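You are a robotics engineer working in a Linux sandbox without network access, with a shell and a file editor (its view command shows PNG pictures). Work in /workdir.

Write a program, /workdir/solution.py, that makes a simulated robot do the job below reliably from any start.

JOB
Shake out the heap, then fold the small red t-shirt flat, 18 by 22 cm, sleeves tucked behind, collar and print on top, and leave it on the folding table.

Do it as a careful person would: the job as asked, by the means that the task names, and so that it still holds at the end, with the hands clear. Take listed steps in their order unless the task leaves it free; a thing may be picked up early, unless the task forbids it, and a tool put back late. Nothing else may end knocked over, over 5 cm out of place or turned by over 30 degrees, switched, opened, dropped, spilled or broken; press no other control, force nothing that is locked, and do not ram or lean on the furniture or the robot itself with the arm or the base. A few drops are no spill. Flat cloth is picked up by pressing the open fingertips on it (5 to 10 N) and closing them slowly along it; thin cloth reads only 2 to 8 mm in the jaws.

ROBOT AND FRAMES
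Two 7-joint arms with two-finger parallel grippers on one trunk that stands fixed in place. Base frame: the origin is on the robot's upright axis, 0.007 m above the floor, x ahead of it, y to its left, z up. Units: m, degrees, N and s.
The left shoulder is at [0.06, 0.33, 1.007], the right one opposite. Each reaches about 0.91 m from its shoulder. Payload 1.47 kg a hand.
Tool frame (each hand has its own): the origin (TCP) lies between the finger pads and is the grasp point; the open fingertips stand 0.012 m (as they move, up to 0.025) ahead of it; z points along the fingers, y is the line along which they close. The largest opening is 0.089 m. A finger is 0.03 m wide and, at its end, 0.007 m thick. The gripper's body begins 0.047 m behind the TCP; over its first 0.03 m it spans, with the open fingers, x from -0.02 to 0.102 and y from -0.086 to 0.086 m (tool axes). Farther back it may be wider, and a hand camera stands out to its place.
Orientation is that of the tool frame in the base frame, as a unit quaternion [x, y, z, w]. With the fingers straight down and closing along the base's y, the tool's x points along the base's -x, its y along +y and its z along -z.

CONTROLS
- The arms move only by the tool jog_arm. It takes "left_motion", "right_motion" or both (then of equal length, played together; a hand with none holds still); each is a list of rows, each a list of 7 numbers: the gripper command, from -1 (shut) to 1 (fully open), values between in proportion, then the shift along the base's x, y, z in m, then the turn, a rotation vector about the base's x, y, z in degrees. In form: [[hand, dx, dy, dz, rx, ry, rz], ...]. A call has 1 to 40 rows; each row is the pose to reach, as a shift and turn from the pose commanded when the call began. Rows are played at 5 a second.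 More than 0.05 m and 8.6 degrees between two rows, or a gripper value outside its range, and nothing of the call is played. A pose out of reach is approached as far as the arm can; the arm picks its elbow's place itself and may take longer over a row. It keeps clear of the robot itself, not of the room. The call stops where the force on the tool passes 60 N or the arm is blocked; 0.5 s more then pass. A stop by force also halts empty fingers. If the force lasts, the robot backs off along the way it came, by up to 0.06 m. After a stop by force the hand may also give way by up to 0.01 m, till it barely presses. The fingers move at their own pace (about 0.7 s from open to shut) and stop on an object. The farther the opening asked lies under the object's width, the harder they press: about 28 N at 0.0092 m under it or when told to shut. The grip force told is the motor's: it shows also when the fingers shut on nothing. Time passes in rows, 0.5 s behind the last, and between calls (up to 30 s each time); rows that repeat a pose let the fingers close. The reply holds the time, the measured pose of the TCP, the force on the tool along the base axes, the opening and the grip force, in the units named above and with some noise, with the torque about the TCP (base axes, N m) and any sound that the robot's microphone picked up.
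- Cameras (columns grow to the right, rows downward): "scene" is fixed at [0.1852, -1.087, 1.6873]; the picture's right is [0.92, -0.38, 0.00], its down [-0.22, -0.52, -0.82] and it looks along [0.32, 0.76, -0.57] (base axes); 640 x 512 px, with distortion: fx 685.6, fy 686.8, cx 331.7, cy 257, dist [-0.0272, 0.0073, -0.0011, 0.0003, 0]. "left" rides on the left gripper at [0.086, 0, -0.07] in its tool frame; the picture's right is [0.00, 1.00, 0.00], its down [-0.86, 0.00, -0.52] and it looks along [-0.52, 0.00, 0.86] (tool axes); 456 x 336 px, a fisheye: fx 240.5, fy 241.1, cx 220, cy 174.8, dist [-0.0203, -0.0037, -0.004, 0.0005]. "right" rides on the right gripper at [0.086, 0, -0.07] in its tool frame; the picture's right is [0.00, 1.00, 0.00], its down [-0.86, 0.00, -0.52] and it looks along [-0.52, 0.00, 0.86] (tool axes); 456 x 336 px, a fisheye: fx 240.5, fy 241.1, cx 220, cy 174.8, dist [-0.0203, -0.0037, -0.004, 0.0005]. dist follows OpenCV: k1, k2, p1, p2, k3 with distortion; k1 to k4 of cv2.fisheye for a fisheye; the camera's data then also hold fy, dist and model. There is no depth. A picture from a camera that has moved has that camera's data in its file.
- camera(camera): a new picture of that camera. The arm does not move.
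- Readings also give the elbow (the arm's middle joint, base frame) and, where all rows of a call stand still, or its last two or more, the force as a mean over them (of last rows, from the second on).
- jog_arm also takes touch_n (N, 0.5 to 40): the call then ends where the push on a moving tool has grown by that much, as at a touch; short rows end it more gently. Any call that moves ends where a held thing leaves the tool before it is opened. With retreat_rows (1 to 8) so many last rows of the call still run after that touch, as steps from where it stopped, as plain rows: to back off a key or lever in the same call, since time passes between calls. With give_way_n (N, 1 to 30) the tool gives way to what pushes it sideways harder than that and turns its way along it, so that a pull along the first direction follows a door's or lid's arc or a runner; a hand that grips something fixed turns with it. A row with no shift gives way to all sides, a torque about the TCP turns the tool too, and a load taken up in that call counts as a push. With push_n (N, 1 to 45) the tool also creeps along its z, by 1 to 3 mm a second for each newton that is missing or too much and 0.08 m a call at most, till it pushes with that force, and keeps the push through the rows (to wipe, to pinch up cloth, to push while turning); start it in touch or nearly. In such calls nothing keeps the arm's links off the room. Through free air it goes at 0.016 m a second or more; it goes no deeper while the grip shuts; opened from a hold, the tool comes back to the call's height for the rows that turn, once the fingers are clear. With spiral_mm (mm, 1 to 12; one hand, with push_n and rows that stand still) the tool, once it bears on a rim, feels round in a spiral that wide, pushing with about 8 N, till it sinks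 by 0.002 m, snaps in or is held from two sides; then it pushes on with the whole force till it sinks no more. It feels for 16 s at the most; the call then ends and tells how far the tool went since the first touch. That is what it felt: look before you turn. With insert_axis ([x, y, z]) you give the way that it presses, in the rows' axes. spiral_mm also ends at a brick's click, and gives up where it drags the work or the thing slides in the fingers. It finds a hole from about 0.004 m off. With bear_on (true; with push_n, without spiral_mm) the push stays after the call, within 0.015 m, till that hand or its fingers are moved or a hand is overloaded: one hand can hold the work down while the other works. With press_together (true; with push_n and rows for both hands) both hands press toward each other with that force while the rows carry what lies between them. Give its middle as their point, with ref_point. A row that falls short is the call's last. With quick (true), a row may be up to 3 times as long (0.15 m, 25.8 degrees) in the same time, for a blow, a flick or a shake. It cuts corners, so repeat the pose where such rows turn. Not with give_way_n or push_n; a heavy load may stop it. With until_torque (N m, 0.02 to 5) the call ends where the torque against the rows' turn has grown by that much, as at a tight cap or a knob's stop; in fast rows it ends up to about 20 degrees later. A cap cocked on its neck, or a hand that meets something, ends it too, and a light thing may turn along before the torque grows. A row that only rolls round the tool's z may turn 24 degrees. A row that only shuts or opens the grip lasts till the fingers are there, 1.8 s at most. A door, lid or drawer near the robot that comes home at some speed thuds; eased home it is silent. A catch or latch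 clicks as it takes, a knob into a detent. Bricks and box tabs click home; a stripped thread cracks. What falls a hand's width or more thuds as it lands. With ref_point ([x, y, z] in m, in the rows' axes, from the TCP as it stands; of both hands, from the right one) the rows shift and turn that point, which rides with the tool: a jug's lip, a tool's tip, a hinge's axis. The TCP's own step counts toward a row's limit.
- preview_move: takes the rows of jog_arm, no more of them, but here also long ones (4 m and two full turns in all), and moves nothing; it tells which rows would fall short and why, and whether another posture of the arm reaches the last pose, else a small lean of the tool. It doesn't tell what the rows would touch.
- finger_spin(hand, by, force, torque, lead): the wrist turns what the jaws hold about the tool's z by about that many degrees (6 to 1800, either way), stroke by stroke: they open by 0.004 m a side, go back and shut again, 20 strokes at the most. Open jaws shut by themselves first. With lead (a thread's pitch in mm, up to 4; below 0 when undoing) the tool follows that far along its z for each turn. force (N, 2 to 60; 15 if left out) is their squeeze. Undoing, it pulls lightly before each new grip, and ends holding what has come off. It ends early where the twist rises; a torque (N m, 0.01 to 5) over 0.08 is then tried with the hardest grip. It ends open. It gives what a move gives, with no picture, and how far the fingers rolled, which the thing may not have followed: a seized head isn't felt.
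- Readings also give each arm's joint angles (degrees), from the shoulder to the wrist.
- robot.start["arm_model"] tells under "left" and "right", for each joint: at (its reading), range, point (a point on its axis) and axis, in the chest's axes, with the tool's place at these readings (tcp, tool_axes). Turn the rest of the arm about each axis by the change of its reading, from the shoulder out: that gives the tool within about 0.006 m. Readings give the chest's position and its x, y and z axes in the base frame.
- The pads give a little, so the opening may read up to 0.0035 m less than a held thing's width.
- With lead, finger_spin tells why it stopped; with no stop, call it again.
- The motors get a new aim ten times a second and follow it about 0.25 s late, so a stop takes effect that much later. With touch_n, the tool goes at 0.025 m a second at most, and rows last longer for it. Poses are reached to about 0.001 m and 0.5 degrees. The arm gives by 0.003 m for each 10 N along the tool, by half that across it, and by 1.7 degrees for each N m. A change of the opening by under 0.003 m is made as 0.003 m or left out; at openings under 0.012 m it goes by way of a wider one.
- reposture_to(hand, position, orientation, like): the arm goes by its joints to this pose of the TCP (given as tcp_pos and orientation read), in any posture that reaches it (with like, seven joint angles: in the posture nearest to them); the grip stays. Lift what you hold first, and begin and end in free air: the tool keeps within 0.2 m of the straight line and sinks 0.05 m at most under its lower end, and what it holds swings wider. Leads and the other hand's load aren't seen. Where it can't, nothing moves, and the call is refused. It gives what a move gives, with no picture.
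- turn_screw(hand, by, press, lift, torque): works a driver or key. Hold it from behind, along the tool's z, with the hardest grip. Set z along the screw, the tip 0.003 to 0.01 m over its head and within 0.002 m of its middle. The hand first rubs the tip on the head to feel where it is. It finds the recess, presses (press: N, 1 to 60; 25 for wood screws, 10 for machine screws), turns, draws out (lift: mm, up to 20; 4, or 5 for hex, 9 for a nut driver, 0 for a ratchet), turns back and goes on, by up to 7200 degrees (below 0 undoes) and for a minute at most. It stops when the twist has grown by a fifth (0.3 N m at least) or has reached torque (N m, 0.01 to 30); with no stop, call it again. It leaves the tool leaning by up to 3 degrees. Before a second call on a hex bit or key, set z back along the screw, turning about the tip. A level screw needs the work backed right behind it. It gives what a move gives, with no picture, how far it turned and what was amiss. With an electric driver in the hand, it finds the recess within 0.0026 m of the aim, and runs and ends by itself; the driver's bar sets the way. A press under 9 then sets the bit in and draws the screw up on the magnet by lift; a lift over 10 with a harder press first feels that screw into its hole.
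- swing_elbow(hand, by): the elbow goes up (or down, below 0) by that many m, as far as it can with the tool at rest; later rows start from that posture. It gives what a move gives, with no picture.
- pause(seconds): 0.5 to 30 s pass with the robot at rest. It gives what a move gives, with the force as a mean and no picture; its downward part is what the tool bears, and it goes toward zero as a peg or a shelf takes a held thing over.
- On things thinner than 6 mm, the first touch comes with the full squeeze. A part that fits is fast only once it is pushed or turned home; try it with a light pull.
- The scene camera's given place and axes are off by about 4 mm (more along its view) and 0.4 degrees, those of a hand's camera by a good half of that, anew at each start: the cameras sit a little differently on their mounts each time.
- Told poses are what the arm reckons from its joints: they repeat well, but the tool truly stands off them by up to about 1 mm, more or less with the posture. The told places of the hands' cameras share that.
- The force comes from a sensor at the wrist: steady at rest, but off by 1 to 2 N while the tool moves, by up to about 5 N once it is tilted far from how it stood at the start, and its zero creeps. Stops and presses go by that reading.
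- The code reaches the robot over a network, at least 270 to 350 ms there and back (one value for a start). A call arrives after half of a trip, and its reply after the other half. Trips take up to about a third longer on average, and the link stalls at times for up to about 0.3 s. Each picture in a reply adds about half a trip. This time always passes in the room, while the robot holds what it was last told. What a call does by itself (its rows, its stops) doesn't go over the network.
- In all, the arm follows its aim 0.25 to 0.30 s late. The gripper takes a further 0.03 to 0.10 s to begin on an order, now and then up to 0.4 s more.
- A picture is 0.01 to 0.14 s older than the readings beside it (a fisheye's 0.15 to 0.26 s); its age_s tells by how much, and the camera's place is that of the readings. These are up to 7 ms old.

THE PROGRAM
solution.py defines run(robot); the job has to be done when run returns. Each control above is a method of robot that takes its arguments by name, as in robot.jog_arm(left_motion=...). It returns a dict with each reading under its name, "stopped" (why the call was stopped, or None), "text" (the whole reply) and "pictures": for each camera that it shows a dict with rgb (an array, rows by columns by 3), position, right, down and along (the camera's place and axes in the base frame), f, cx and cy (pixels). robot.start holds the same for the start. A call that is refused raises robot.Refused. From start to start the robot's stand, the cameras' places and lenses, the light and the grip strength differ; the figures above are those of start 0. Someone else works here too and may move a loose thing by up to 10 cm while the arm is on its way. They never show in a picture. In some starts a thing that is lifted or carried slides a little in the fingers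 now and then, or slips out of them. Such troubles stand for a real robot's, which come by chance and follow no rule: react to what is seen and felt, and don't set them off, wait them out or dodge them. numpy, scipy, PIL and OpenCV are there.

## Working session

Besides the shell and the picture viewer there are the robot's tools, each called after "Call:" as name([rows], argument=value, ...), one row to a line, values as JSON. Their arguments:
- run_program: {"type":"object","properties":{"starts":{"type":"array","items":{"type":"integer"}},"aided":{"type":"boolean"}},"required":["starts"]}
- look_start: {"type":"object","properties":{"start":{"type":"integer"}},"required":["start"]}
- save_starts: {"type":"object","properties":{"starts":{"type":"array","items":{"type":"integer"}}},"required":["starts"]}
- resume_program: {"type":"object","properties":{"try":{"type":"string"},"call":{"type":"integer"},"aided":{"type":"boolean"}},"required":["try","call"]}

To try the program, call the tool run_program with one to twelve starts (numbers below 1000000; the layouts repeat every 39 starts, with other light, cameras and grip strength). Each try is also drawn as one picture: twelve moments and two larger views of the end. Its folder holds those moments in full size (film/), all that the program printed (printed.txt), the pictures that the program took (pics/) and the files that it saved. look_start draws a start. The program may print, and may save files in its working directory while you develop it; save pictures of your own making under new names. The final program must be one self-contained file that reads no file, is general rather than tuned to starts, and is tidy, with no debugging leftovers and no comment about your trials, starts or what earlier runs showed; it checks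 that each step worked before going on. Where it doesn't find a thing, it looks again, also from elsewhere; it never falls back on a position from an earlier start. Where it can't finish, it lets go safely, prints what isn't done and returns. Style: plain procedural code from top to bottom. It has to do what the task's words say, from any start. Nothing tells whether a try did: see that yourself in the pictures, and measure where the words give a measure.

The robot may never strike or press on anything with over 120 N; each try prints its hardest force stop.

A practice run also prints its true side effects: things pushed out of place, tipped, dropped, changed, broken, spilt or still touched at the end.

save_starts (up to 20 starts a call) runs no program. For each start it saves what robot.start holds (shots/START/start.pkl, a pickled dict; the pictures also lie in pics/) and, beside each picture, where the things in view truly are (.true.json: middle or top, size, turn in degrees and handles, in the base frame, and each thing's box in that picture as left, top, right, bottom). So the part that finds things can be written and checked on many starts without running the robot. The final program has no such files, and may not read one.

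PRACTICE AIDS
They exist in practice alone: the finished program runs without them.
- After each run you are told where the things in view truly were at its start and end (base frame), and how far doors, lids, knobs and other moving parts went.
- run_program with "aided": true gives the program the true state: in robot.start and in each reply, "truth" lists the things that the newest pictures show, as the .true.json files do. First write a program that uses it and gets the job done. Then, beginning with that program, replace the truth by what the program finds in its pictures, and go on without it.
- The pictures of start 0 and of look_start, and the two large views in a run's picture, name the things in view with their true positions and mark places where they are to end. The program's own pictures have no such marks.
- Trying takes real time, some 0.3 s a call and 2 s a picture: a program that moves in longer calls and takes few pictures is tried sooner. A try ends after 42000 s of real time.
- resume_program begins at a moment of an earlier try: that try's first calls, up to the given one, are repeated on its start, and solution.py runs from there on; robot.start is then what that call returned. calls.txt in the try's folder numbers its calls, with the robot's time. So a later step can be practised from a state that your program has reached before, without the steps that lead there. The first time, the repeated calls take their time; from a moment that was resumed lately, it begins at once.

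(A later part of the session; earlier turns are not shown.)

```bash
cd /workdir/dev; cat parts/40_shaking.py
```

```text
# ---------------------------------------------------------------- shaking out

HEM_CORNERS = np.multiply(HALF_CUT["hem"], [[1, 1], [1, -1]])
OUTWARD_STROKES = {hand: np.array([-0.025, 0.035 * SIDE[hand]]) for hand in HANDS}


def shake_rows(hands, begin, stroke):
    middle = np.mean([begin[hand]["point"] for hand in hands], axis=0)
    steps = [{hand: (middle + 0.96 * (begin[hand]["point"] - middle) - drop * UP, None, None) for hand in hands}
             for drop in (stroke, 0, stroke, 0, 0)]
    return plan(together(*steps), begin, **FASTEST)


def shake(hands):
    """Jerk the hanging shirt up and down."""
    rows = first(shake_rows(hands, posture(), stroke) for stroke in (0.13, 0.08, 0.04, 0.0))
    perform(rows, "shake the shirt", quick=True)
    check_hold(hands)


def trail_rows(hand, begin):
    """Rows that hang the shirt from one hand, and rows that then draw it along the table toward the far arm."""
    held, side = begin[hand]["point"], SIDE[rig["far"]]
    lift = at(held[:2] - 0.03 * heading(outward(hand, held)), max(held[2], 0.15))
    for half, z, toward, x in itertools.product((0.23, 0.15), (0.54, 0.45), (side, -side), (-0.07, -0.1)):
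        ys = np.array([0.03 - half, 0.11 - half, half]) * toward - 0.05
        poses = [(point, relaxed(hand, point), None) for point in np.column_stack([[x] * 3, ys, [z, z - 0.09, 0.045]])]
        up = plan({hand: [(lift, None, None, 2), poses[0]]}, begin, **BRISK)
        out = up and plan({hand: poses[1:]}, up[-1], **BRISK)
        if out and shake_rows([hand], up[-1], 0.08):
            return up, out
    return None, None


def leave_drawn_out(hand, rows):
    """Let go at the end of a draw. The shirt's trailing end, which hung lowest, is the one to take next."""
    way = unit((rows[-1][hand]["point"] - rows[0][hand]["point"])[:2])
    rig.update(tried=[], draws=rig["draws"] + 1, promising=-way)
    let_go([hand], {hand: 0.04 * way})


def shake_by_one_hand(hand):
    up, out = trail_rows(hand, posture())
    perform(up, "lift the shirt", quick=True)
    shake([hand])
    perform(out, "draw the shirt out", quick=True)
    leave_drawn_out(hand, out)


def span_of(state):
    """The line from the right hand to the left: its middle, the way it faces and its length."""
    left, right = state["left"]["point"][:2], state["right"]["point"][:2]
    return (left + right) / 2, wrap(bearing(left - right) - 90), np.linalg.norm(left - right)


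def yaw_of(tool):
    """The side that the camera would be on if the fingers were swung straight down."""
    return np.degrees(np.arctan2(tool[1, 0] + tool[0, 1], tool[0, 0] - tool[1, 1]))


def both_hands(begin, middle, facing, gap, z):
    """Waypoints at the ends of a level line; the hands turn along with it as far as is easy."""
    step = {}
    for hand in HANDS:
        point = at(middle + SIDE[hand] * gap / 2 * heading(facing + 90), z)
        yaw = yaw_of(begin[hand]["tool"]) + facing - span_of(begin)[1]
        yaw = outward(hand, point) + np.clip(wrap(yaw - outward(hand, point)), -75, 75)
        step[hand] = point, relaxed(hand, point, yaw), None
    return step


def stretch_rows(begin, gap):
    middle, facing, _ = span_of(begin)
    return plan(together(both_hands(begin, middle, facing, gap, begin["left"]["point"][2])), begin, step=0.01)


def hoist_rows(begin):
    """Rows that lift two pinches and turn the shirt to hang along the table's front, with room to stretch it."""
    middle, facing, gap = span_of(begin)
    goals = (-0.11, -0.06), (-0.14, -0.02), (-0.13, -0.1), (-0.2, -0.06), (-0.08, -0.14)
    for lead, goal in itertools.product((0.0, 0.2), goals):
        steps = [both_hands(begin, middle + max(share, lead) * (goal - middle), (1 - share) * facing, gap,
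                            0.13 + 0.3 * share ** 0.6) for share in np.linspace(0, 1, 3 + int(abs(facing) / 25))]
        rows = plan(together(*steps), begin, **BRISK)
        if rows and stretch_rows(rows[-1], 0.52):
            return rows
    return None


def stretch():
    """Draw the hands apart until the cloth between them is just taut."""
    perform(first(stretch_rows(posture(), gap) for gap in (0.52, 0.48, 0.42)), "stretch the shirt", touch_n=3)
    check_hold(HANDS)


def fling_rows(begin, end, travel, depth, backswing):
    """Rows to the start of a swing, and the swing that throws the shirt out and lays it down."""
    gap = span_of(begin)[2] - 0.008
    ahead = np.minimum([0.24] * 6 + [0.23, 0.17, 0.11, 0.06, 0], travel)
    ahead[:3] -= backswing * np.array([1, 1, 0.55])
    heights = 0.04 + np.array([0.39, 0.41, 0.38, 0.32, 0.43, 0.36, 0.22, 0.11, 0.05, 0.01, 0]) * min(1, depth / 0.38)
    steps = [both_hands(begin, end + [x, 0], 0, gap, z) for x, z in zip(ahead, heights)]
    ready = plan(together(both_hands(begin, end + [travel - 0.4 * backswing, 0], 0, gap, heights[0])), begin, **BRISK)
    swing = ready and plan(together(*steps), ready[-1], **FASTEST)
    return (ready, swing) if swing and len(swing) == len(steps) else None


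def awkwardness(places):
    """How far these places lie beyond where the hands can pinch: over the table's end or by the towel warmer."""
    beyond = np.maximum(-0.31 - places[:, 1], places[:, 1] - np.interp(places[:, 0], [-0.1, 0], [0.2, 0.12]))
    return 100 * (beyond.clip(0) ** 2).sum()


def lay_sites(gap, depth, xs, wanted):
    """Where the hands may end a throw and how far they travel back in it, best first.

    The `wanted` points of the hanging shirt should land where they are easy to pinch."""
    half, sites = np.array([0, gap / 2]), []
    for x, y, travel in itertools.product(xs, np.arange(-0.2, 0.08, 0.01), np.arange(0, 0.25, 0.02)):
        end = np.array([x, y])
        if all(np.linalg.norm(at(end + [travel, 0] + SIDE[hand] * half, min(depth + 0.09, 0.47)) - shoulder(hand)) < 0.89
               for hand in HANDS):
            cost = awkwardness(end + np.vstack([wanted, half, -half])) - travel - 0.7 * x - 0.1 * SIDE[rig["far"]] * y
            sites.append((cost, end, travel))
    return [site[1:] for site in sorted(sites, key=lambda site: site[0])]


def hung(grips, points):
    """Points of the cut when the shirt hangs from two grips: how far below them and to the left of their middle."""
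    along = unit(grips[0] - grips[1])
    below = across(along) * np.sign(([0.22, 0.0] - grips[0]) @ across(along) + 1e-9)
    return (points - (grips[0] + grips[1]) / 2) @ np.column_stack([below, along])


def slide_rows(x):
    """Rows that shift both hands toward the wall, just over the table, with the shirt's edge between them."""
    begin = posture()
    middle, facing, gap = span_of(begin)
    steps = [both_hands(begin, middle + (shift, 0), facing, gap, 0.042) for shift in (x / 2, x)]
    return plan(together(*steps), begin, margin=0.004)


def make_sure_it_landed():
    """If none of the thrown shirt is seen beyond the hands, draw it further onto the table, lest it slide off."""
    x, landed = span_of(posture())[0][0], np.zeros_like(ON_TABLE)
    for camera in ("scene", *HANDS):
        landed |= shirt_cells(photograph(camera)) & ON_TABLE & (MAP[..., 0] > x + 0.06)
        if area_of(landed) > 0.012:
            return
    log("short landing", area_of(landed))
    inward = np.arange(-0.06 - x, 0.02, -0.02)
    if len(inward):
        perform(first(slide_rows(shift) for shift in inward), "get the shirt onto the table")


def shake_by_both_hands(grips, may_keep):
    """Lift, stretch and shake the pinched shirt and throw it out flat; `grips` are the held points of the cut, if known.

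    A shirt thrown by unknown or opposite corners lands doubled; then the far hand may keep its hold for the next throw."""
    perform(hoist_rows(posture()), "lift the shirt", quick=True)
    check_hold(HANDS)
    stretch()
    shake(HANDS)
    stretch()
    gap = span_of(posture())[2]
    known = grips is not None and abs(np.linalg.norm(grips[0] - grips[1]) - gap) < 0.08
    by_hem = known and grips[:, 0].min() < 0.12
    by_edge = hung(grips, CUT)[:, 0].min() > -0.07 if known else gap < 0.39
    last = by_hem and by_edge and ([0.22, 0.0] - grips[0]) @ across(grips[0] - grips[1]) < 0
    if known:
        depth, wanted = max(hung(grips, CUT)[:, 0].max(), 0.27), hung(grips, CUT if last else HEM_CORNERS)
    else:
        depth, wanted = np.interp(gap, [0.38, 0.46], [0.38, 0.29]), [(0.25, 0.2), (0.25, -0.2)]
    sites = lay_sites(gap, depth, (-0.125, -0.14) if by_edge else (-0.115,), wanted)
    throws = (fling_rows(posture(), *site, depth, backswing)
              for some in (sites[:12], sites[12:]) for backswing in (0.22, 0.14, 0.05) for site in some)
    ready, swing = first(throws) or (None, None)
    perform(ready, "carry the shirt", quick=True)
    perform(swing, "lay the shirt out", quick=True)
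    log("laid", gap, known, last, span_of(swing[3])[0] - span_of(swing[-1])[0], span_of(swing[-1])[:2])
    rows = by_edge and slide_rows(-0.03)
    if rows:
        perform(rows, "draw the shirt smooth")
    make_sure_it_landed()
    rig.update(draws=0, gap=gap, promising=np.array([-0.3, SIDE[rig["far"]]] if last else [1.0, 0.0]))
    let_go([rig["near"]] if may_keep and (not known or by_hem and gap > 0.46) else HANDS, OUTWARD_STROKES)


def put_down(shaking):
    """After a setback: open the hands. A shirt that is being shaken is drawn out along the table first."""
    keeper = first(hand for hand in (rig["near"], rig["far"]) if shaking and holds(hand) and tcp_of(hand)[2] > 0.08)
    others = [hand for hand in HANDS if hand != keeper and rig["grip"][hand] < 0.9]
    if others:
        play(leaving_rows(others))
    if keeper:
        rows = first(route({OTHER[keeper]: pose}) for pose in parking_poses(OTHER[keeper]))
        if rows:
            play(rows, quick=True)
        up, out = trail_rows(keeper, posture())
        if up:
            play(up + out, quick=True)
            return leave_drawn_out(keeper, out)
        low = at(np.clip(tcp_of(keeper)[:2], (-0.08, -0.2), (0.1, 0.05)), 0.06)
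        rows = plan({keeper: [(low, relaxed(keeper, low), None)]}, margin=0.0)
        if rows:
            play(rows, quick=True)
        play(leaving_rows([keeper]))


def crowding(left, right):
    """0 where both hands can pinch at these points with ease, up to 1 where they hardly can, more where not."""
    shares = np.linspace(0, 1, 12)[:, None]
    arms = [point + shares * (shoulder(hand)[:2] - point) for hand, point in zip(HANDS, (left, right))]
    reach = max(np.linalg.norm(arm[0] - arm[-1]) for arm in arms)
    apart = np.linalg.norm(arms[0][:, None] - arms[1], axis=2)
    passing = min(apart[-1].min(), apart[:, -1].min())
    warmer = np.linalg.norm(np.maximum([0.05, 0.21] - np.vstack(arms), 0), axis=1).min()
    crossed = abs(wrap(bearing(left - right) - 90 + rig["yaw"]))
    return max(0, (reach - 0.82) / 0.05, (0.15 - apart.min()) / 0.16, (0.21 - passing) / 0.09, (0.12 - warmer) / 0.05,
               (crossed - 70) / 50)


def throws_needed(grips):
    """About how many throws have to follow one by these grips, until the shirt lies flat on its face.

    It lands so when each hand holds the hem's corner of its own side, and sideways when thrown by the side that belongs
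    to the near hand. Other throws are of use if they put a corner of the hem where the far hand can take it."""
    side, root = SIDE[rig["far"]], shoulder(rig["far"])[:2]
    (far_at_hem, near_at_hem), (far_y, near_y) = (grips[:, 0] < 0.12)[::int(side)], side * grips[::int(side), 1]
    gets_across = np.linalg.norm([-0.125, -0.16 * side - 0.07] - root) < 0.785
    gets_ahead = np.linalg.norm([0.15, 0.155 * side - 0.07] - root) < 0.84
    if far_at_hem and near_at_hem:
        off = np.linalg.norm(HEM_CORNERS[:, None] - grips, axis=2).min(0).max()
        return min(4 * off, 0.6) + (0 if far_y > near_y else 1.1 if gets_across else 1.9)
    if not far_at_hem and not near_at_hem:
        if abs(far_y - near_y) < 0.36:
            return 4.2
        return (1.1 if gets_ahead else 2.7) if far_y > near_y else (2.6 if gets_ahead else 3.7)
    if far_y * near_y < 0.015:
        return 2.9 if far_at_hem else 4.0
    overhang = -6 * hung(grips, CUT)[:, 0].min()
    if far_at_hem:
        return overhang + (1.4 if far_y > 0 else 0.75)
    return overhang + ((0.8 if gets_across else 1.8) if far_y > 0 else (2.5 if gets_across else 3.9))


def corner_spots(view, lie):
    """Places to pinch at the corners of the lying shirt, with the point of the cut there and a measure of doubt.

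    What the far hand still holds is among them, and is surer than any new pinch."""
    spots, mirror = [], [1, -1 if lie["face_up"] else 1]
    for corner, inward, bend in corners_of(view["shirt"]):
        grip = on_cut(lie, corner)
        near = np.linalg.norm(lie["rim"] - corner, axis=1) < 0.05
        doubt = 0.4 * (1 - lie["match"][near].mean()) + 4 * min(SPREAD[0].query(grip)[0], 0.1) if lie["sure"] else 0
        depth = np.interp(bend, [45, 65], [0.018, 0.009]) if lie["sure"] or not rig["draws"] else 0.018
        point = np.maximum(corner + depth * inward, SAFELY_ON)
        if view["shirt"][cell_of(point)]:
            spots.append({"point": point, "closing": bearing(inward), "opening": 0.04, "held": False,
                          "grip": on_cut(lie, point) * mirror, "doubt": doubt + max(0, 1 - bend / 70)})
    if holds(rig["far"]):
        point = tcp_of(rig["far"])[:2]
        grip = on_cut(lie, point) * mirror
        for corner in HEM_CORNERS:
            grip = 0.96 * corner if np.linalg.norm(grip - corner) < 0.11 else grip
        spots = [spot for spot in spots if np.linalg.norm(spot["point"] - point) > 0.17]
        spots.append({"point": point, "held": True, "grip": grip, "doubt": -0.8})
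    return spots


def making_way(begin, spot):
    """Rows that carry the near hand's pinch round to where it lets the far hand take and lift its spot."""
    near, far = rig["near"], rig["far"]
    held = begin[near]["point"][:2]
    start = bearing(held - spot["point"])
    radius = np.clip(0.85 * np.linalg.norm(held - spot["point"]), 0.22, 0.3)
    for angle in sorted(SIDE[near] * np.array([-20, 10, 40, 70, 95]), key=lambda angle: abs(angle - start)):
        arc = [at(spot["point"] + radius * heading(angle), 0.11) for angle in np.linspace(start, angle, 4)[1:]]
        if arc[-1][1] > RIGHT - 0.08 and crowding(**{near: arc[-1][:2], far: spot["point"]}) < 0.6:
            rows = plan({near: [(at(held - 0.01 * heading(outward(near, held)), 0.07), None, None)]
                         + [(point, relaxed(near, point), None) for point in arc]}, begin, step=0.06, swing=20)
            if rows and (hoist_rows(rows[-1]) if spot["held"] else approach({far: spot}, hoist_rows, rows[-1], tries=4)):
                return rows
    return None


def pinch_pair(view, pair):
    """Pinch two corners, at once or one after the other; False, with nothing moved, if neither can be done."""
    near, far = rig["near"], rig["far"]
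    free = {hand: spot for hand, spot in pair.items() if not spot["held"]}
    way = crowding(pair["left"]["point"], pair["right"]["point"]) < 1 and approach(free, hoist_rows)
    if way:
        pinch(view, free, way)
        return True
    way = approach({near: pair[near]}, lambda state: making_way(state, pair[far]), tries=2)
    if way:
        pinch(view, {near: pair[near]}, way)
        perform(making_way(posture(), pair[far]), "make way for the other hand", quick=True)
        if far in free:
            pinch(view, {far: pair[far]}, approach({far: pair[far]}, hoist_rows))
    return bool(way)


def pair_cost(left, right, sure):
    """The lower, the sooner a throw by these two spots leads to the shirt lying flat; infinite if it is of no use.

    Of a shirt whose cut can't be made out, the ends of a long draw are worth a throw, and so is a corner that has
    fallen forward from between two such ends."""
    apart = np.linalg.norm(left["point"] - right["point"])
    cost = left["doubt"] + right["doubt"] + 0.4 * min(1, crowding(left["point"], right["point"]))
    if sure and apart > 0.17:
        grips = np.array([left["grip"], right["grip"]])
        repeats = sum(np.abs(grips - earlier).max() < 0.08 for earlier in rig["tried"][-4:])
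        return cost + throws_needed(grips) + 0.3 * repeats ** 2
    if rig["draws"] and apart > max(0.43 - 0.06 * rig["draws"], 0.25):
        return cost - 4 * apart
    held, free = (left, right) if left["held"] else (right, left)
    forward = free["point"][0] - held["point"][0]
    if held["held"] and rig["gap"] > 0.465 and forward > 0.13 and free["doubt"] < 0.3 and 0.22 < apart < 0.47:
        return cost + 5 - forward
    return np.inf


def shake_out(view, lie):
    """One round of shaking, by the most promising corners that the hands can take.

    A shapeless shirt is hung from one corner and drawn out long; after that it is thrown by two corners."""
    near, far, spots = rig["near"], rig["far"], corner_spots(view, lie)
    middle = MAP[view["shirt"]].mean(0)
    options = [(spot["doubt"] + (4.1 - 0.15 * len(rig["tried"]) if lie["sure"] and spot["grip"][0] < 0.06 else
                                 5.6 - 4 * (spot["point"] - middle) @ rig["promising"]), [spot])
               for spot in spots if not spot["held"]]
    pairs = itertools.product(*[[spot for spot in spots if (hand == far if spot["held"] else pinch_tools(hand, spot))]
                                for hand in HANDS])
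    options += [(pair_cost(left, right, lie["sure"]), [left, right]) for left, right in pairs]
    options.sort(key=lambda option: option[0] + rig["luck"].random() * (0.1 + 0.5 * rig["setbacks"]))
    for cost, chosen in options:
        if cost == np.inf or holds(far) and (cost > options[0][0] + 0.8 or not any(spot["held"] for spot in chosen)):
            break
        if len(chosen) == 2:
            closing = bearing(chosen[0]["point"] - chosen[1]["point"])
            grips = np.array([spot["grip"] for spot in chosen]) if lie["sure"] else None
            log("pair", cost, chosen[0]["point"], chosen[1]["point"], grips, "held" * bool(holds(far)))
            if pinch_pair(view, {hand: {**spot, "closing": closing} for hand, spot in zip(HANDS, chosen)}):
                rig["tried"] += [grips] * lie["sure"]
                return shake_by_both_hands(grips, not any(spot["held"] for spot in chosen))
        else:
            way = approach({near: chosen[0]}, lambda state: trail_rows(near, state)[1], tries=4)
            log("single", cost, chosen[0]["point"], bool(way))
            if way:
                pinch(view, {near: chosen[0]}, way)
                return shake_by_one_hand(near)
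    if not holds(far):
        raise Hindered("found no corner of the shirt within reach")
    return let_go([far], OUTWARD_STROKES)
```

```bash
cd /workdir/dev; cat parts/50_folding.py parts/60_main.py
```

```text
# ---------------------------------------------------------------- folding

HALF_STRIP = WIDTH / 2 - 0.004
CAR_BELOW_COLLAR = 0.14
DRAG_STYLES = ((0.8, 1), (0.8, 0), (0.4, 1), (0.2, 0), (0.5, 0.5), (0, 1), (-0.3, 0))


def fold_way(spot, point, tool, lean):
    """Waypoints that carry a pinch over in an arc. The wrist leans ahead, so that the cloth's edge falls forward."""
    way, shares = unit(spot["travel"]), np.array([0, 0.06, 0.2, 0.4, 0.6, 0.8, 0.94, 1])
    roll = at(across(way), 0) * (0 if lean is None else np.radians(lean) - np.arcsin(-tool[:2, 2] @ way))
    last = turn(roll) @ tool
    clearance = np.interp(np.linalg.norm(spot["travel"]), [0.06, 0.2], [0.01, 0.022]) + 0.012 * abs(last[2, 1])
    end = at(point[:2] + spot["travel"] + 0.02 * (tool - last)[:2, 2], pinch_height(last) + clearance)
    heights = np.maximum(2 * spot["apex"] * np.sqrt(shares * (1 - shares)), spot["rise"] * (1 - shares ** 2))
    return [(point + share * (end - point) + height * UP, turn(share * roll) @ tool, None)
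            for share, height in zip(shares, heights)]


def drag_way(spot, point, tool, style):
    """Waypoints that drag a pinch along its path. The style tells by what shares the wrist turns along and straightens up."""
    turning, straightening = style
    upright, way = turn_between(tool, fingers_down(yaw_of(tool))), []
    for share, (shift, angle) in zip(np.linspace(0, 1, len(spot["path"])), spot["path"]):
        turned = turn(np.radians(turning * angle) * UP) @ turn(share * straightening * upright) @ tool
        way.append((at(point[:2] + shift + 0.02 * (tool - turned)[:2, 2], pinch_height(turned) + 0.012), turned, None))
    return way


def carrying(spots, way_of, styles, begin):
    """Rows that carry the pinches in the first of the styles that the arms can do."""
    return first(plan({hand: way_of(spot, begin[hand]["point"], begin[hand]["tool"], style)
                       for hand, spot in spots.items()}, begin, step=0.03, margin=0.006) for style in styles)


def way_to_carry(spots, way_of, styles):
    return approach(spots, lambda state: carrying(spots, way_of, styles, state))


def carry(view, spots, way_of, styles, makeshifts):
    """Pinch the spots, carry them and let go; False, with nothing moved, if the arms can't."""
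    way = way_to_carry(spots, way_of, styles)
    log("carry", {hand: (spot["point"], spot.get("travel"), spot.get("rise")) for hand, spot in spots.items()}, styles, bool(way) or rig["why"])
    if way:
        pinch(view, spots, way)
        perform(carrying(spots, way_of, styles + makeshifts, posture()), "carry the cloth")
        let_go(spots, {hand: spot["stroke"] for hand, spot in spots.items()})
    return bool(way)


def fold(view, options):
    """Fold by the first of these sets of spots that the arms can manage."""
    return any(carry(view, spots, fold_way, leans, (None, 0, -20, -40))
               for spots in options for leans in ((45, 25), (None, -25)))


def measured(lie, points):
    """How far points lie from the hem toward the collar, and to the left of the shirt's middle line."""
    return spun(points - lie["hem"], -lie["angle"]).T


def flap_spots(view, lie):
    """Spots from which to fold in what stands out beside the strip: sleeves, a short one first, then hem corners."""
    rim = outline(view["shirt"])
    along, aside = measured(lie, rim)
    edges = [np.median(np.append(aside[(abs(along - 0.3) < 0.08) & (side * aside > 0)], side)) for side in (1, -1)]
    creases = [edge - np.sign(edge) * HALF_STRIP for edge in edges if abs(edge) < 0.125]
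    middle, spots = np.mean(creases or 0), []
    for sleeve, side in itertools.product((True, False), (1, -1)):
        tip = np.argmax(np.where(along > 0.2, side * aside + 0.2 * along, -1) if sleeve else
                        np.where(along < 0.16, side * aside - 0.15 * along, -1))
        inward = unit(MAP[view["shirt"] & (np.linalg.norm(MAP - rim[tip], axis=-1) < 0.04)].mean(0) - rim[tip])
        point, way = np.maximum(rim[tip] + 0.011 * inward, SAFELY_ON), heading(lie["angle"] - 90 * side)
        flap = side * (measured(lie, point)[1] - middle) - HALF_STRIP
        travel = max(2 * flap + np.interp(flap, [0.095, 0.15], [0.012, -0.04]), 0.1) if sleeve else 2 * flap + 0.034
        if side * (aside[tip] - middle) > HALF_STRIP + (0.033 if sleeve else 0.02):
            spots.append({"point": point, "closing": lie["angle"] + 90, "opening": 0.035,
                          "travel": max(travel, 0.05) * way, "stroke": 0.04 * way, "rise": 0.005,
                          "apex": 0.01 + travel / 4, "rank": (not sleeve, flap > 0.115)})
    log("edges", edges, [spot["travel"] for spot in spots])
    return sorted(spots, key=lambda spot: (spot["rank"], len(pinch_tools(rig["near"], spot))))


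def ready_to_fold(view, lie):
    """Whether the shirt lies flat on its face, with its sleeves and hem within reach."""
    if not lie["sure"] or lie["face_up"] or area_of(view["shirt"]) < 0.116:
        return False
    marks = np.array([(0.05, 0.154, 0.04), (0.13, 0.153, 0.018), (0.2, 0.152, 0.018), (0.395, 0.11, 0.016),
                      (0.41, 0.07, 0.014), (0.0, 0.09, 0.03), (0.0, 0.0, 0.03), (0.33, 0.17, 0.045)])
    off = cKDTree(lie["rim"]).query([placed(lie, marks[:, :2] * [1, side]) for side in (1, -1)])[0]
    log("marks", *[" ".join(str(round(1000 * value)) for value in row) for row in off])
    sleeve_out = off[:, -1].max() > 0.018
    return np.all(off < marks[:, 2]) and sleeve_out and all(
        any(way_to_carry({hand: spot}, fold_way, (25, None, -25)) for hand in (rig["near"], rig["far"]))
        for spot in flap_spots(view, lie))


def fold_flap(view, spot):
    if not fold(view, [{hand: spot} for hand in (rig["near"], rig["far"])]):
        raise Hindered("could not reach the shirt's side")


def strip_lie(view, lie):
    """The lie set along the middle of the strip that is left once both sides are folded in."""
    along, aside = measured(lie, MAP[view["shirt"]])
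    slope, offset = np.polyfit(along, aside, 1)
    return {"hem": lie["hem"] + spun([along.max() - LENGTH, offset], lie["angle"]), "size": 1.0,
            "angle": lie["angle"] + np.degrees(np.arctan(slope))}


def strip_corners(view, lie):
    """Points just inside the strip's corners, in the shirt's own axes: the shoulders, then the hem's ends."""
    rim = measured(lie, outline(view["shirt"])).T
    return np.array([rim[np.argmax(rim @ [end, 1.2 * side])] - [0.01 * end, 0.01 * side]
                     for end in (1, -1) for side in (1, -1)])


def halving_spots(lie, corners, rise):
    """Spots for both hands at the strip's shoulders. Lifting them by `rise` draws the hem nearer, for a shorter way."""
    drawn, way = np.interp(rise, [0.01, 0.19, 0.233], [0, 0.105, 0.15]), -heading(lie["angle"])
    points = np.maximum(placed(lie, corners[:2]) + 0.005 * rig["setbacks"] * way, SAFELY_ON)
    ends = points + np.outer(2 * (measured(lie, points)[0] - LENGTH + HEIGHT) - 0.018 - drawn, way)
    order = min([0, 1], [1, 0], key=lambda order: crowding(*points[order]) + crowding(*ends[order]))
    return {hand: {"point": points[i], "closing": lie["angle"], "tilt": 22, "opening": 0.035, "rise": rise,
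                   "travel": ends[i] - points[i], "apex": 0.14, "stroke": 0.05 * way} for hand, i in zip(HANDS, order)}


def fold_in_half(view, lie, rises):
    """Carry both shoulders over to the hem; False, with nothing moved, if the hands can't from here."""
    return fold(view, [halving_spots(lie, strip_corners(view, lie), rise) for rise in rises])


def strip_goals(lie):
    """Lies along the table's front, as far toward the near arm as the far hand can follow."""
    side, near, far = SIDE[rig["far"]], shoulder(rig["near"])[:2], shoulder(rig["far"])[:2]
    track = np.column_stack([np.full(40, FRONT + 0.04), np.linspace(-0.28, 0.135, 40)])[::int(side)] - far
    within = (np.linalg.norm(track, axis=1) < 0.82) & (side * unit(track) @ across(near - far) > 0.175)
    limit, goals = far[1] + track[within.argmax(), 1], []
    for toward_far, slant, shift in itertools.product((False, True), (10, 0, 20), (0, 0.03, -0.03, 0.06)):
        angle = side * (90 - slant if toward_far else -90 - slant)
        reach = LENGTH / 2 * heading(angle)[1]
        middle = min(limit + side * (abs(reach) - 0.02), 0.2 - reach) + side * shift
        goal = {"hem": np.array([FRONT + 0.022 - spun(STRIP, angle)[:, 0].min(), middle - reach]),
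                "angle": angle, "size": 1.0}
        if placed(goal, STRIP)[:, 1].min() > RIGHT + 0.02 and not UNDER_WARMER[cell_of(placed(goal, STRIP))].any():
            goals.append(goal)
    return [goal for goal in goals if abs(wrap(goal["angle"] - lie["angle"] + 40 * side)) < 100]


def dragging_spots(lie, goal, corners):
    """Pairs of spots at the strip's two ends from which it can be dragged to the goal; leading corners first."""
    spin, middle = wrap(goal["angle"] - lie["angle"]), np.array([LENGTH / 2, 0])
    shares = np.linspace(0, 1, 8)
    paths = np.array([(1 - share) * placed(lie, middle) + share * placed(goal, middle)
                      + spun(corners - middle, lie["angle"] + share * spin) for share in shares])
    paths[1:] += np.maximum(SAFELY_ON - 0.02 - paths[1:].min(1, keepdims=True), 0)
    inward = unit(paths[:, [1, 0, 3, 2]] - paths)
    pushing = (np.diff(paths, axis=0) * inward[1:]).sum(2).clip(0).sum(0) * [6, 6, 2, 2]
    options = []
    for pair in itertools.permutations(range(4), 2):
        reach = max(np.linalg.norm(paths[:, i] - shoulder(hand)[:2], axis=1).max() for hand, i in zip(HANDS, pair))
        if pair[0] // 2 != pair[1] // 2 and reach < 0.87:
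            cost = max(crowding(*step) for step in paths[:, pair]) + pushing[list(pair)].sum()
            options.append((cost, {hand: {"point": np.maximum(paths[0, i], SAFELY_ON), "closing": lie["angle"] + 90,
                                          "opening": 0.035, "stroke": 0.035 * unit(paths[-1, i] - paths[-1, i ^ 1]),
                                          "path": list(zip(paths[:, i] - paths[0, i], shares * spin))}
                                   for hand, i in zip(HANDS, pair)}))
    return [spots for cost, spots in sorted(options, key=lambda option: option[0])[:4]]


def tug_spot(view, lie, goal):
    """A spot on the strip's rim from which one hand can draw it, unturned, toward the goal."""
    rim, middle = outline(view["shirt"]), MAP[view["shirt"]].mean(0)
    shift = np.maximum(placed(goal, [LENGTH / 2, 0]) - middle, SAFELY_ON - rim.min(0))
    return {"point": rim[np.argmax(unit(rim - middle) @ shift)] - 0.012 * unit(shift), "closing": bearing(shift),
            "opening": 0.04, "stroke": 0.035 * unit(shift), "path": [(0 * shift, 0), (shift, 0)]}


def swivel(view, lie, rises):
    """Drag the strip to where both hands can fold it in half, or a part of the way; gives how it should lie then."""
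    corners = strip_corners(view, lie)
    workable = (goal for rise in rises for goal in strip_goals(lie)[:6]
                if way_to_carry(halving_spots(goal, corners, rise), fold_way, (None, 25, -25)))

    def dragged(goal):
        log("goal", goal)
        return any(carry(view, spots, drag_way, DRAG_STYLES[:4], DRAG_STYLES[4:])
                   for spots in dragging_spots(lie, goal, corners))

    goal = first(goal for goal in itertools.islice(workable, 3) if dragged(goal))
    if goal:
        return goal
    for goal in strip_goals(lie)[:1]:
        spot, spin = tug_spot(view, lie, goal), wrap(goal["angle"] - lie["angle"])
        if np.linalg.norm(spot["path"][-1][0]) > 0.03 and carry(view, {rig["near"]: spot}, drag_way, DRAG_STYLES[:2], ()):
            return {**lie, "hem": lie["hem"] + spot["path"][-1][0]}
        halfway = {**lie, "hem": (lie["hem"] + goal["hem"]) / 2, "angle": lie["angle"] + spin / 2}
        if abs(spin) > 20 and dragged(halfway):
            return halfway
    raise Hindered("could not bring the shirt's shoulders within reach")


def pat(point, closing):
    """Press lightly on the folded shirt with the open fingertips, if the near hand can get there."""
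    hand = rig["near"]
    for _, tool in pinch_tools(hand, {"point": point, "closing": closing})[:8]:
        on_table = pinch_height(tool) + 0.0125 * tool[2, 2]
        over = route({hand: (at(point, 0.1), tool, WIDE)})
        rows = over and plan({hand: [(at(point, on_table + 0.035), None, None, 2)]}, over[-1])
        if rows:
            perform(over + rows, "reach the folded shirt", quick=True)
            perform(plan({hand: [(at(point, on_table), None, None)]}, step=0.005, margin=0), "pat the fold", touch_n=4)
            return let_go([hand])
    log("no pat", point, rig["why"])
    return None


def box_round(rim, angle):
    """The smallest rectangle round a rim, turned about like `angle`: its turn, its middle, its length and width."""
    angle = min(angle + np.arange(-20, 21), key=lambda angle: np.ptp(spun(rim, -angle), axis=0).prod())
    points = spun(rim, -angle)
    return angle, spun((points.min(0) + points.max(0)) / 2, angle), np.ptp(points, axis=0)


def flaw_of(view, lie, lenience):
    """What is wrong with the folded shirt; None if nothing is. `lenience` runs from 0 to 1."""
    eye, packet = to_table(view["picture"]["position"]), morph(view["shirt"], cv2.MORPH_CLOSE, 0.03)
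    red, yellow = -np.diff(view["tone"]).transpose(2, 0, 1)
    inner = morph(packet, cv2.MORPH_ERODE, 0.006)
    printed, car = inner & (red < 0.6 * np.median(red[packet])), inner & (yellow > np.median(yellow[packet]) + 0.45)
    if area_of(car) < 0.0008 or area_of(printed) < 0.006 - 0.0012 * lenience:
        log("rect", area_of(printed) * 1e4)
        return "the print does not lie open on top"
    rim, car = [eye[:2] + (points - eye[:2]) * (1 - z / eye[2]) for points, z in ((outline(packet), 0.01), (MAP[car], 0.026))]
    angle, middle, (length, width) = box_round(rim, lie["angle"])
    car = spun(car - middle, -angle)
    aside, short = abs(np.percentile(car[:, 1], [1, 99]).mean()), length / 2 + np.median(car[:, 0]) - CAR_BELOW_COLLAR
    filled = cv2.contourArea(rim.astype(np.float32)) / (length * width)
    log("rect", width, length, filled, area_of(printed) * 1e4, aside, short)
    if max(abs(length - HEIGHT), abs(width - WIDTH)) > 0.02 + 0.012 * lenience:
        return f"the fold is off size, {100 * width:.0f} by {100 * length:.0f} cm"
    if filled < 0.82 - 0.07 * lenience or aside > 0.018 + 0.012 * lenience:
        return "the fold is lopsided"
    if short > 0.025 + 0.025 * lenience:
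        return "the collar does not lie at the end of the fold"
    if area_of(packet & ~ON_TABLE) > 0.0015:
        return "the shirt hangs over the table's edge"
    return None


# ---------------------------------------------------------------- the job

TIME_ALLOWED = 3300


def time_used():
    """The share of the time allowed for the job that has passed."""
    return (rig["now"]["t"] - rig["start"]["t"]) / TIME_ALLOWED


def fresh_attempt(side):
    """The state in which the work on a heap begins; its first corner is sought at the back and toward `side`."""
    rig.update(tried=[], draws=0, gap=0.0, promising=np.array([0.7, side]))
    return {"throws": 0, "lie": None, "flaps": 0, "drags": 0, "halved": False, "patted": False}


def next_step(attempt):
    """Look at the shirt and do what is due; True once it is folded as asked. Raises Spoilt if it has to be redone."""
    lie = attempt["lie"]
    view = look(placed(lie, [0.1 if attempt["halved"] else 0.21, 0])[1] if lie else -0.07)
    lenience = min(1.4 * time_used(), 1)

    # Shake it out until it lies flat on its face.
    if not lie:
        lie = recognise(view)
        log("lie", lie["score"], lie["sure"], "up" if lie["face_up"] else "down", wrap(lie["angle"]), lie["hem"], lie["size"], "area", area_of(view["shirt"]))
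        if holds(rig["far"]) or not (attempt["throws"] and ready_to_fold(view, lie)):
            shake_out(view, lie)
            attempt["throws"] += 1
            return False

    # Pat the finished fold flat and check it.
    if attempt["halved"] and not attempt["patted"]:
        attempt["patted"] = True
        for along in (0.07, 0.02, -0.03, -0.075):
            pat(MAP[view["shirt"]].mean(0) + along * heading(lie["angle"]), lie["angle"] + 90)
        return False
    if attempt["halved"]:
        flaw = flaw_of(view, lie, lenience)
        if flaw:
            raise Spoilt(flaw)
        return True

    # Fold the sleeves and sides onto the back.
    lie = attempt["lie"] = tracked(view, lie)
    if not lie:
        raise Spoilt("the shirt lost its shape")
    flaps = flap_spots(view, lie)
    if flaps and attempt["flaps"] < 7:
        fold_flap(view, flaps[0])
        attempt["flaps"] += 1
        return False

    # Fold the collar's end over onto the hem's, after turning the strip to where both hands can do so.
    lie = attempt["lie"] = strip_lie(view, lie)
    length, width = box_round(outline(view["shirt"]), lie["angle"])[2]
    log("strip", width, length, lie)
    if abs(width - WIDTH) > 0.035 + 0.012 * lenience or length < 0.37 or attempt["drags"] > 3:
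        raise Spoilt("the sides are not folded in evenly")
    rises = (0.01, 0.19, 0.233)
    attempt["halved"] = fold_in_half(view, lie, rises if attempt["drags"] else rises[:1])
    if not attempt["halved"]:
        attempt["lie"] = swivel(view, lie, rises)
        attempt["drags"] += 1
    return False


def shake_out_and_fold():
    """Work step by step, starting over from the shaking when a fold is spoilt."""
    attempt = fresh_attempt(0)
    while attempt["lie"] or time_used() < 1:
        try:
            if next_step(attempt):
                return
            rig["setbacks"] = 0
        except Hindered as trouble:
            log("HINDERED", *str(trouble).split(), rig["why"])
            put_down(not attempt["lie"])
            rig["setbacks"] += 1
            start_over = attempt["lie"] and (isinstance(trouble, Spoilt) or rig["setbacks"] > 4)
            if rig["setbacks"] > 10 or start_over and time_used() > 0.85:
                raise
            if start_over:
                attempt, rig["setbacks"] = fresh_attempt(SIDE[rig["far"]]), 0
    raise Hindered("it would not come to lie flat")


def run(robot):
    rig.update(robot=robot, start=robot.start, now=robot.start, grip=dict.fromkeys(HANDS, WIDE), setbacks=0,
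               luck=np.random.default_rng(0))
    try:
        find_table()
        shake_out_and_fold()
        print("The shirt is shaken out and folded, and lies on the table with its collar and print on top.")
    except (Hindered, robot.Refused) as trouble:
        for hand in HANDS:
            if rig["grip"][hand] == SHUT:
                play(leaving_rows([hand]))
        print(f"Not done: the shirt is not folded as asked ({trouble}).")
```

```bash
cd /workdir/dev; cat pk3.py | head -40; python3 pk3.py 6 320 ../runs/029_start*
```

```text
"""per packet: close top view (rectified) + scene crop"""
from dv import *
ims=[];lab=[]
for d in sys.argv[3:]:
    L=open(d+'/log.txt').read().split('\n')
    for i,l in enumerate(L):
        if not l.strip().startswith('rect'): continue
        top=[x for x in L[:i] if x.startswith('==')][-1].split(); n=int(top[1][1:]); f=glob.glob(f'{d}/s{n:03d}_*')[0]
        v=view_of(f); c=MAP[shirt_cells(v)].mean(0); lie=pickle.load(open(f,'rb'))['memo']['lie']
        cl=[x.split()[1] for x in L[i:i+6] if 'close s' in x]; w=view_of(glob.glob(f'{d}/{cl[0]}_*')[0]) if cl else v
        g=np.linspace(.15,-.15,300); P=c+spun(np.stack(np.meshgrid(-g,-g,indexing='ij'),-1),lie['angle'])
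        im=sample(w['picture'],np.dstack([P,np.full(P.shape[:2],0.015)])@rig['axes'].T+rig['origin'])[0][...,::-1]; ims.append(np.ascontiguousarray((255*(im/255)**0.75).astype('u1'))); lab.append(d.split('start')[-1]+top[1]+' z'+top[-1])
        s=glob.glob(f'{d}/s{n+1:03d}_scene*')
        if s:
            p=pickle.load(open(s[0],'rb'))['pic']; u,vv,_=project(p,np.array([at(c,0.02),at(c,0.02)+0.17*p['right']@rig['axes'] if 0 else at(c,0.02)])@rig['axes'].T+rig['origin']); r=int(0.16*p['f']/np.linalg.norm(to_table(p['position'])-at(c,0)))
            im=cv2.getRectSubPix(p['rgb'],(2*r,2*r),(float(u[0]),float(vv[0])))[...,::-1]; ims.append(cv2.resize((255*(im/255)**0.75).astype('u1'),(300,300),interpolation=cv2.INTER_CUBIC)); lab.append('')
tile(ims,int(sys.argv[1]),int(sys.argv[2]),labels=lab)
```

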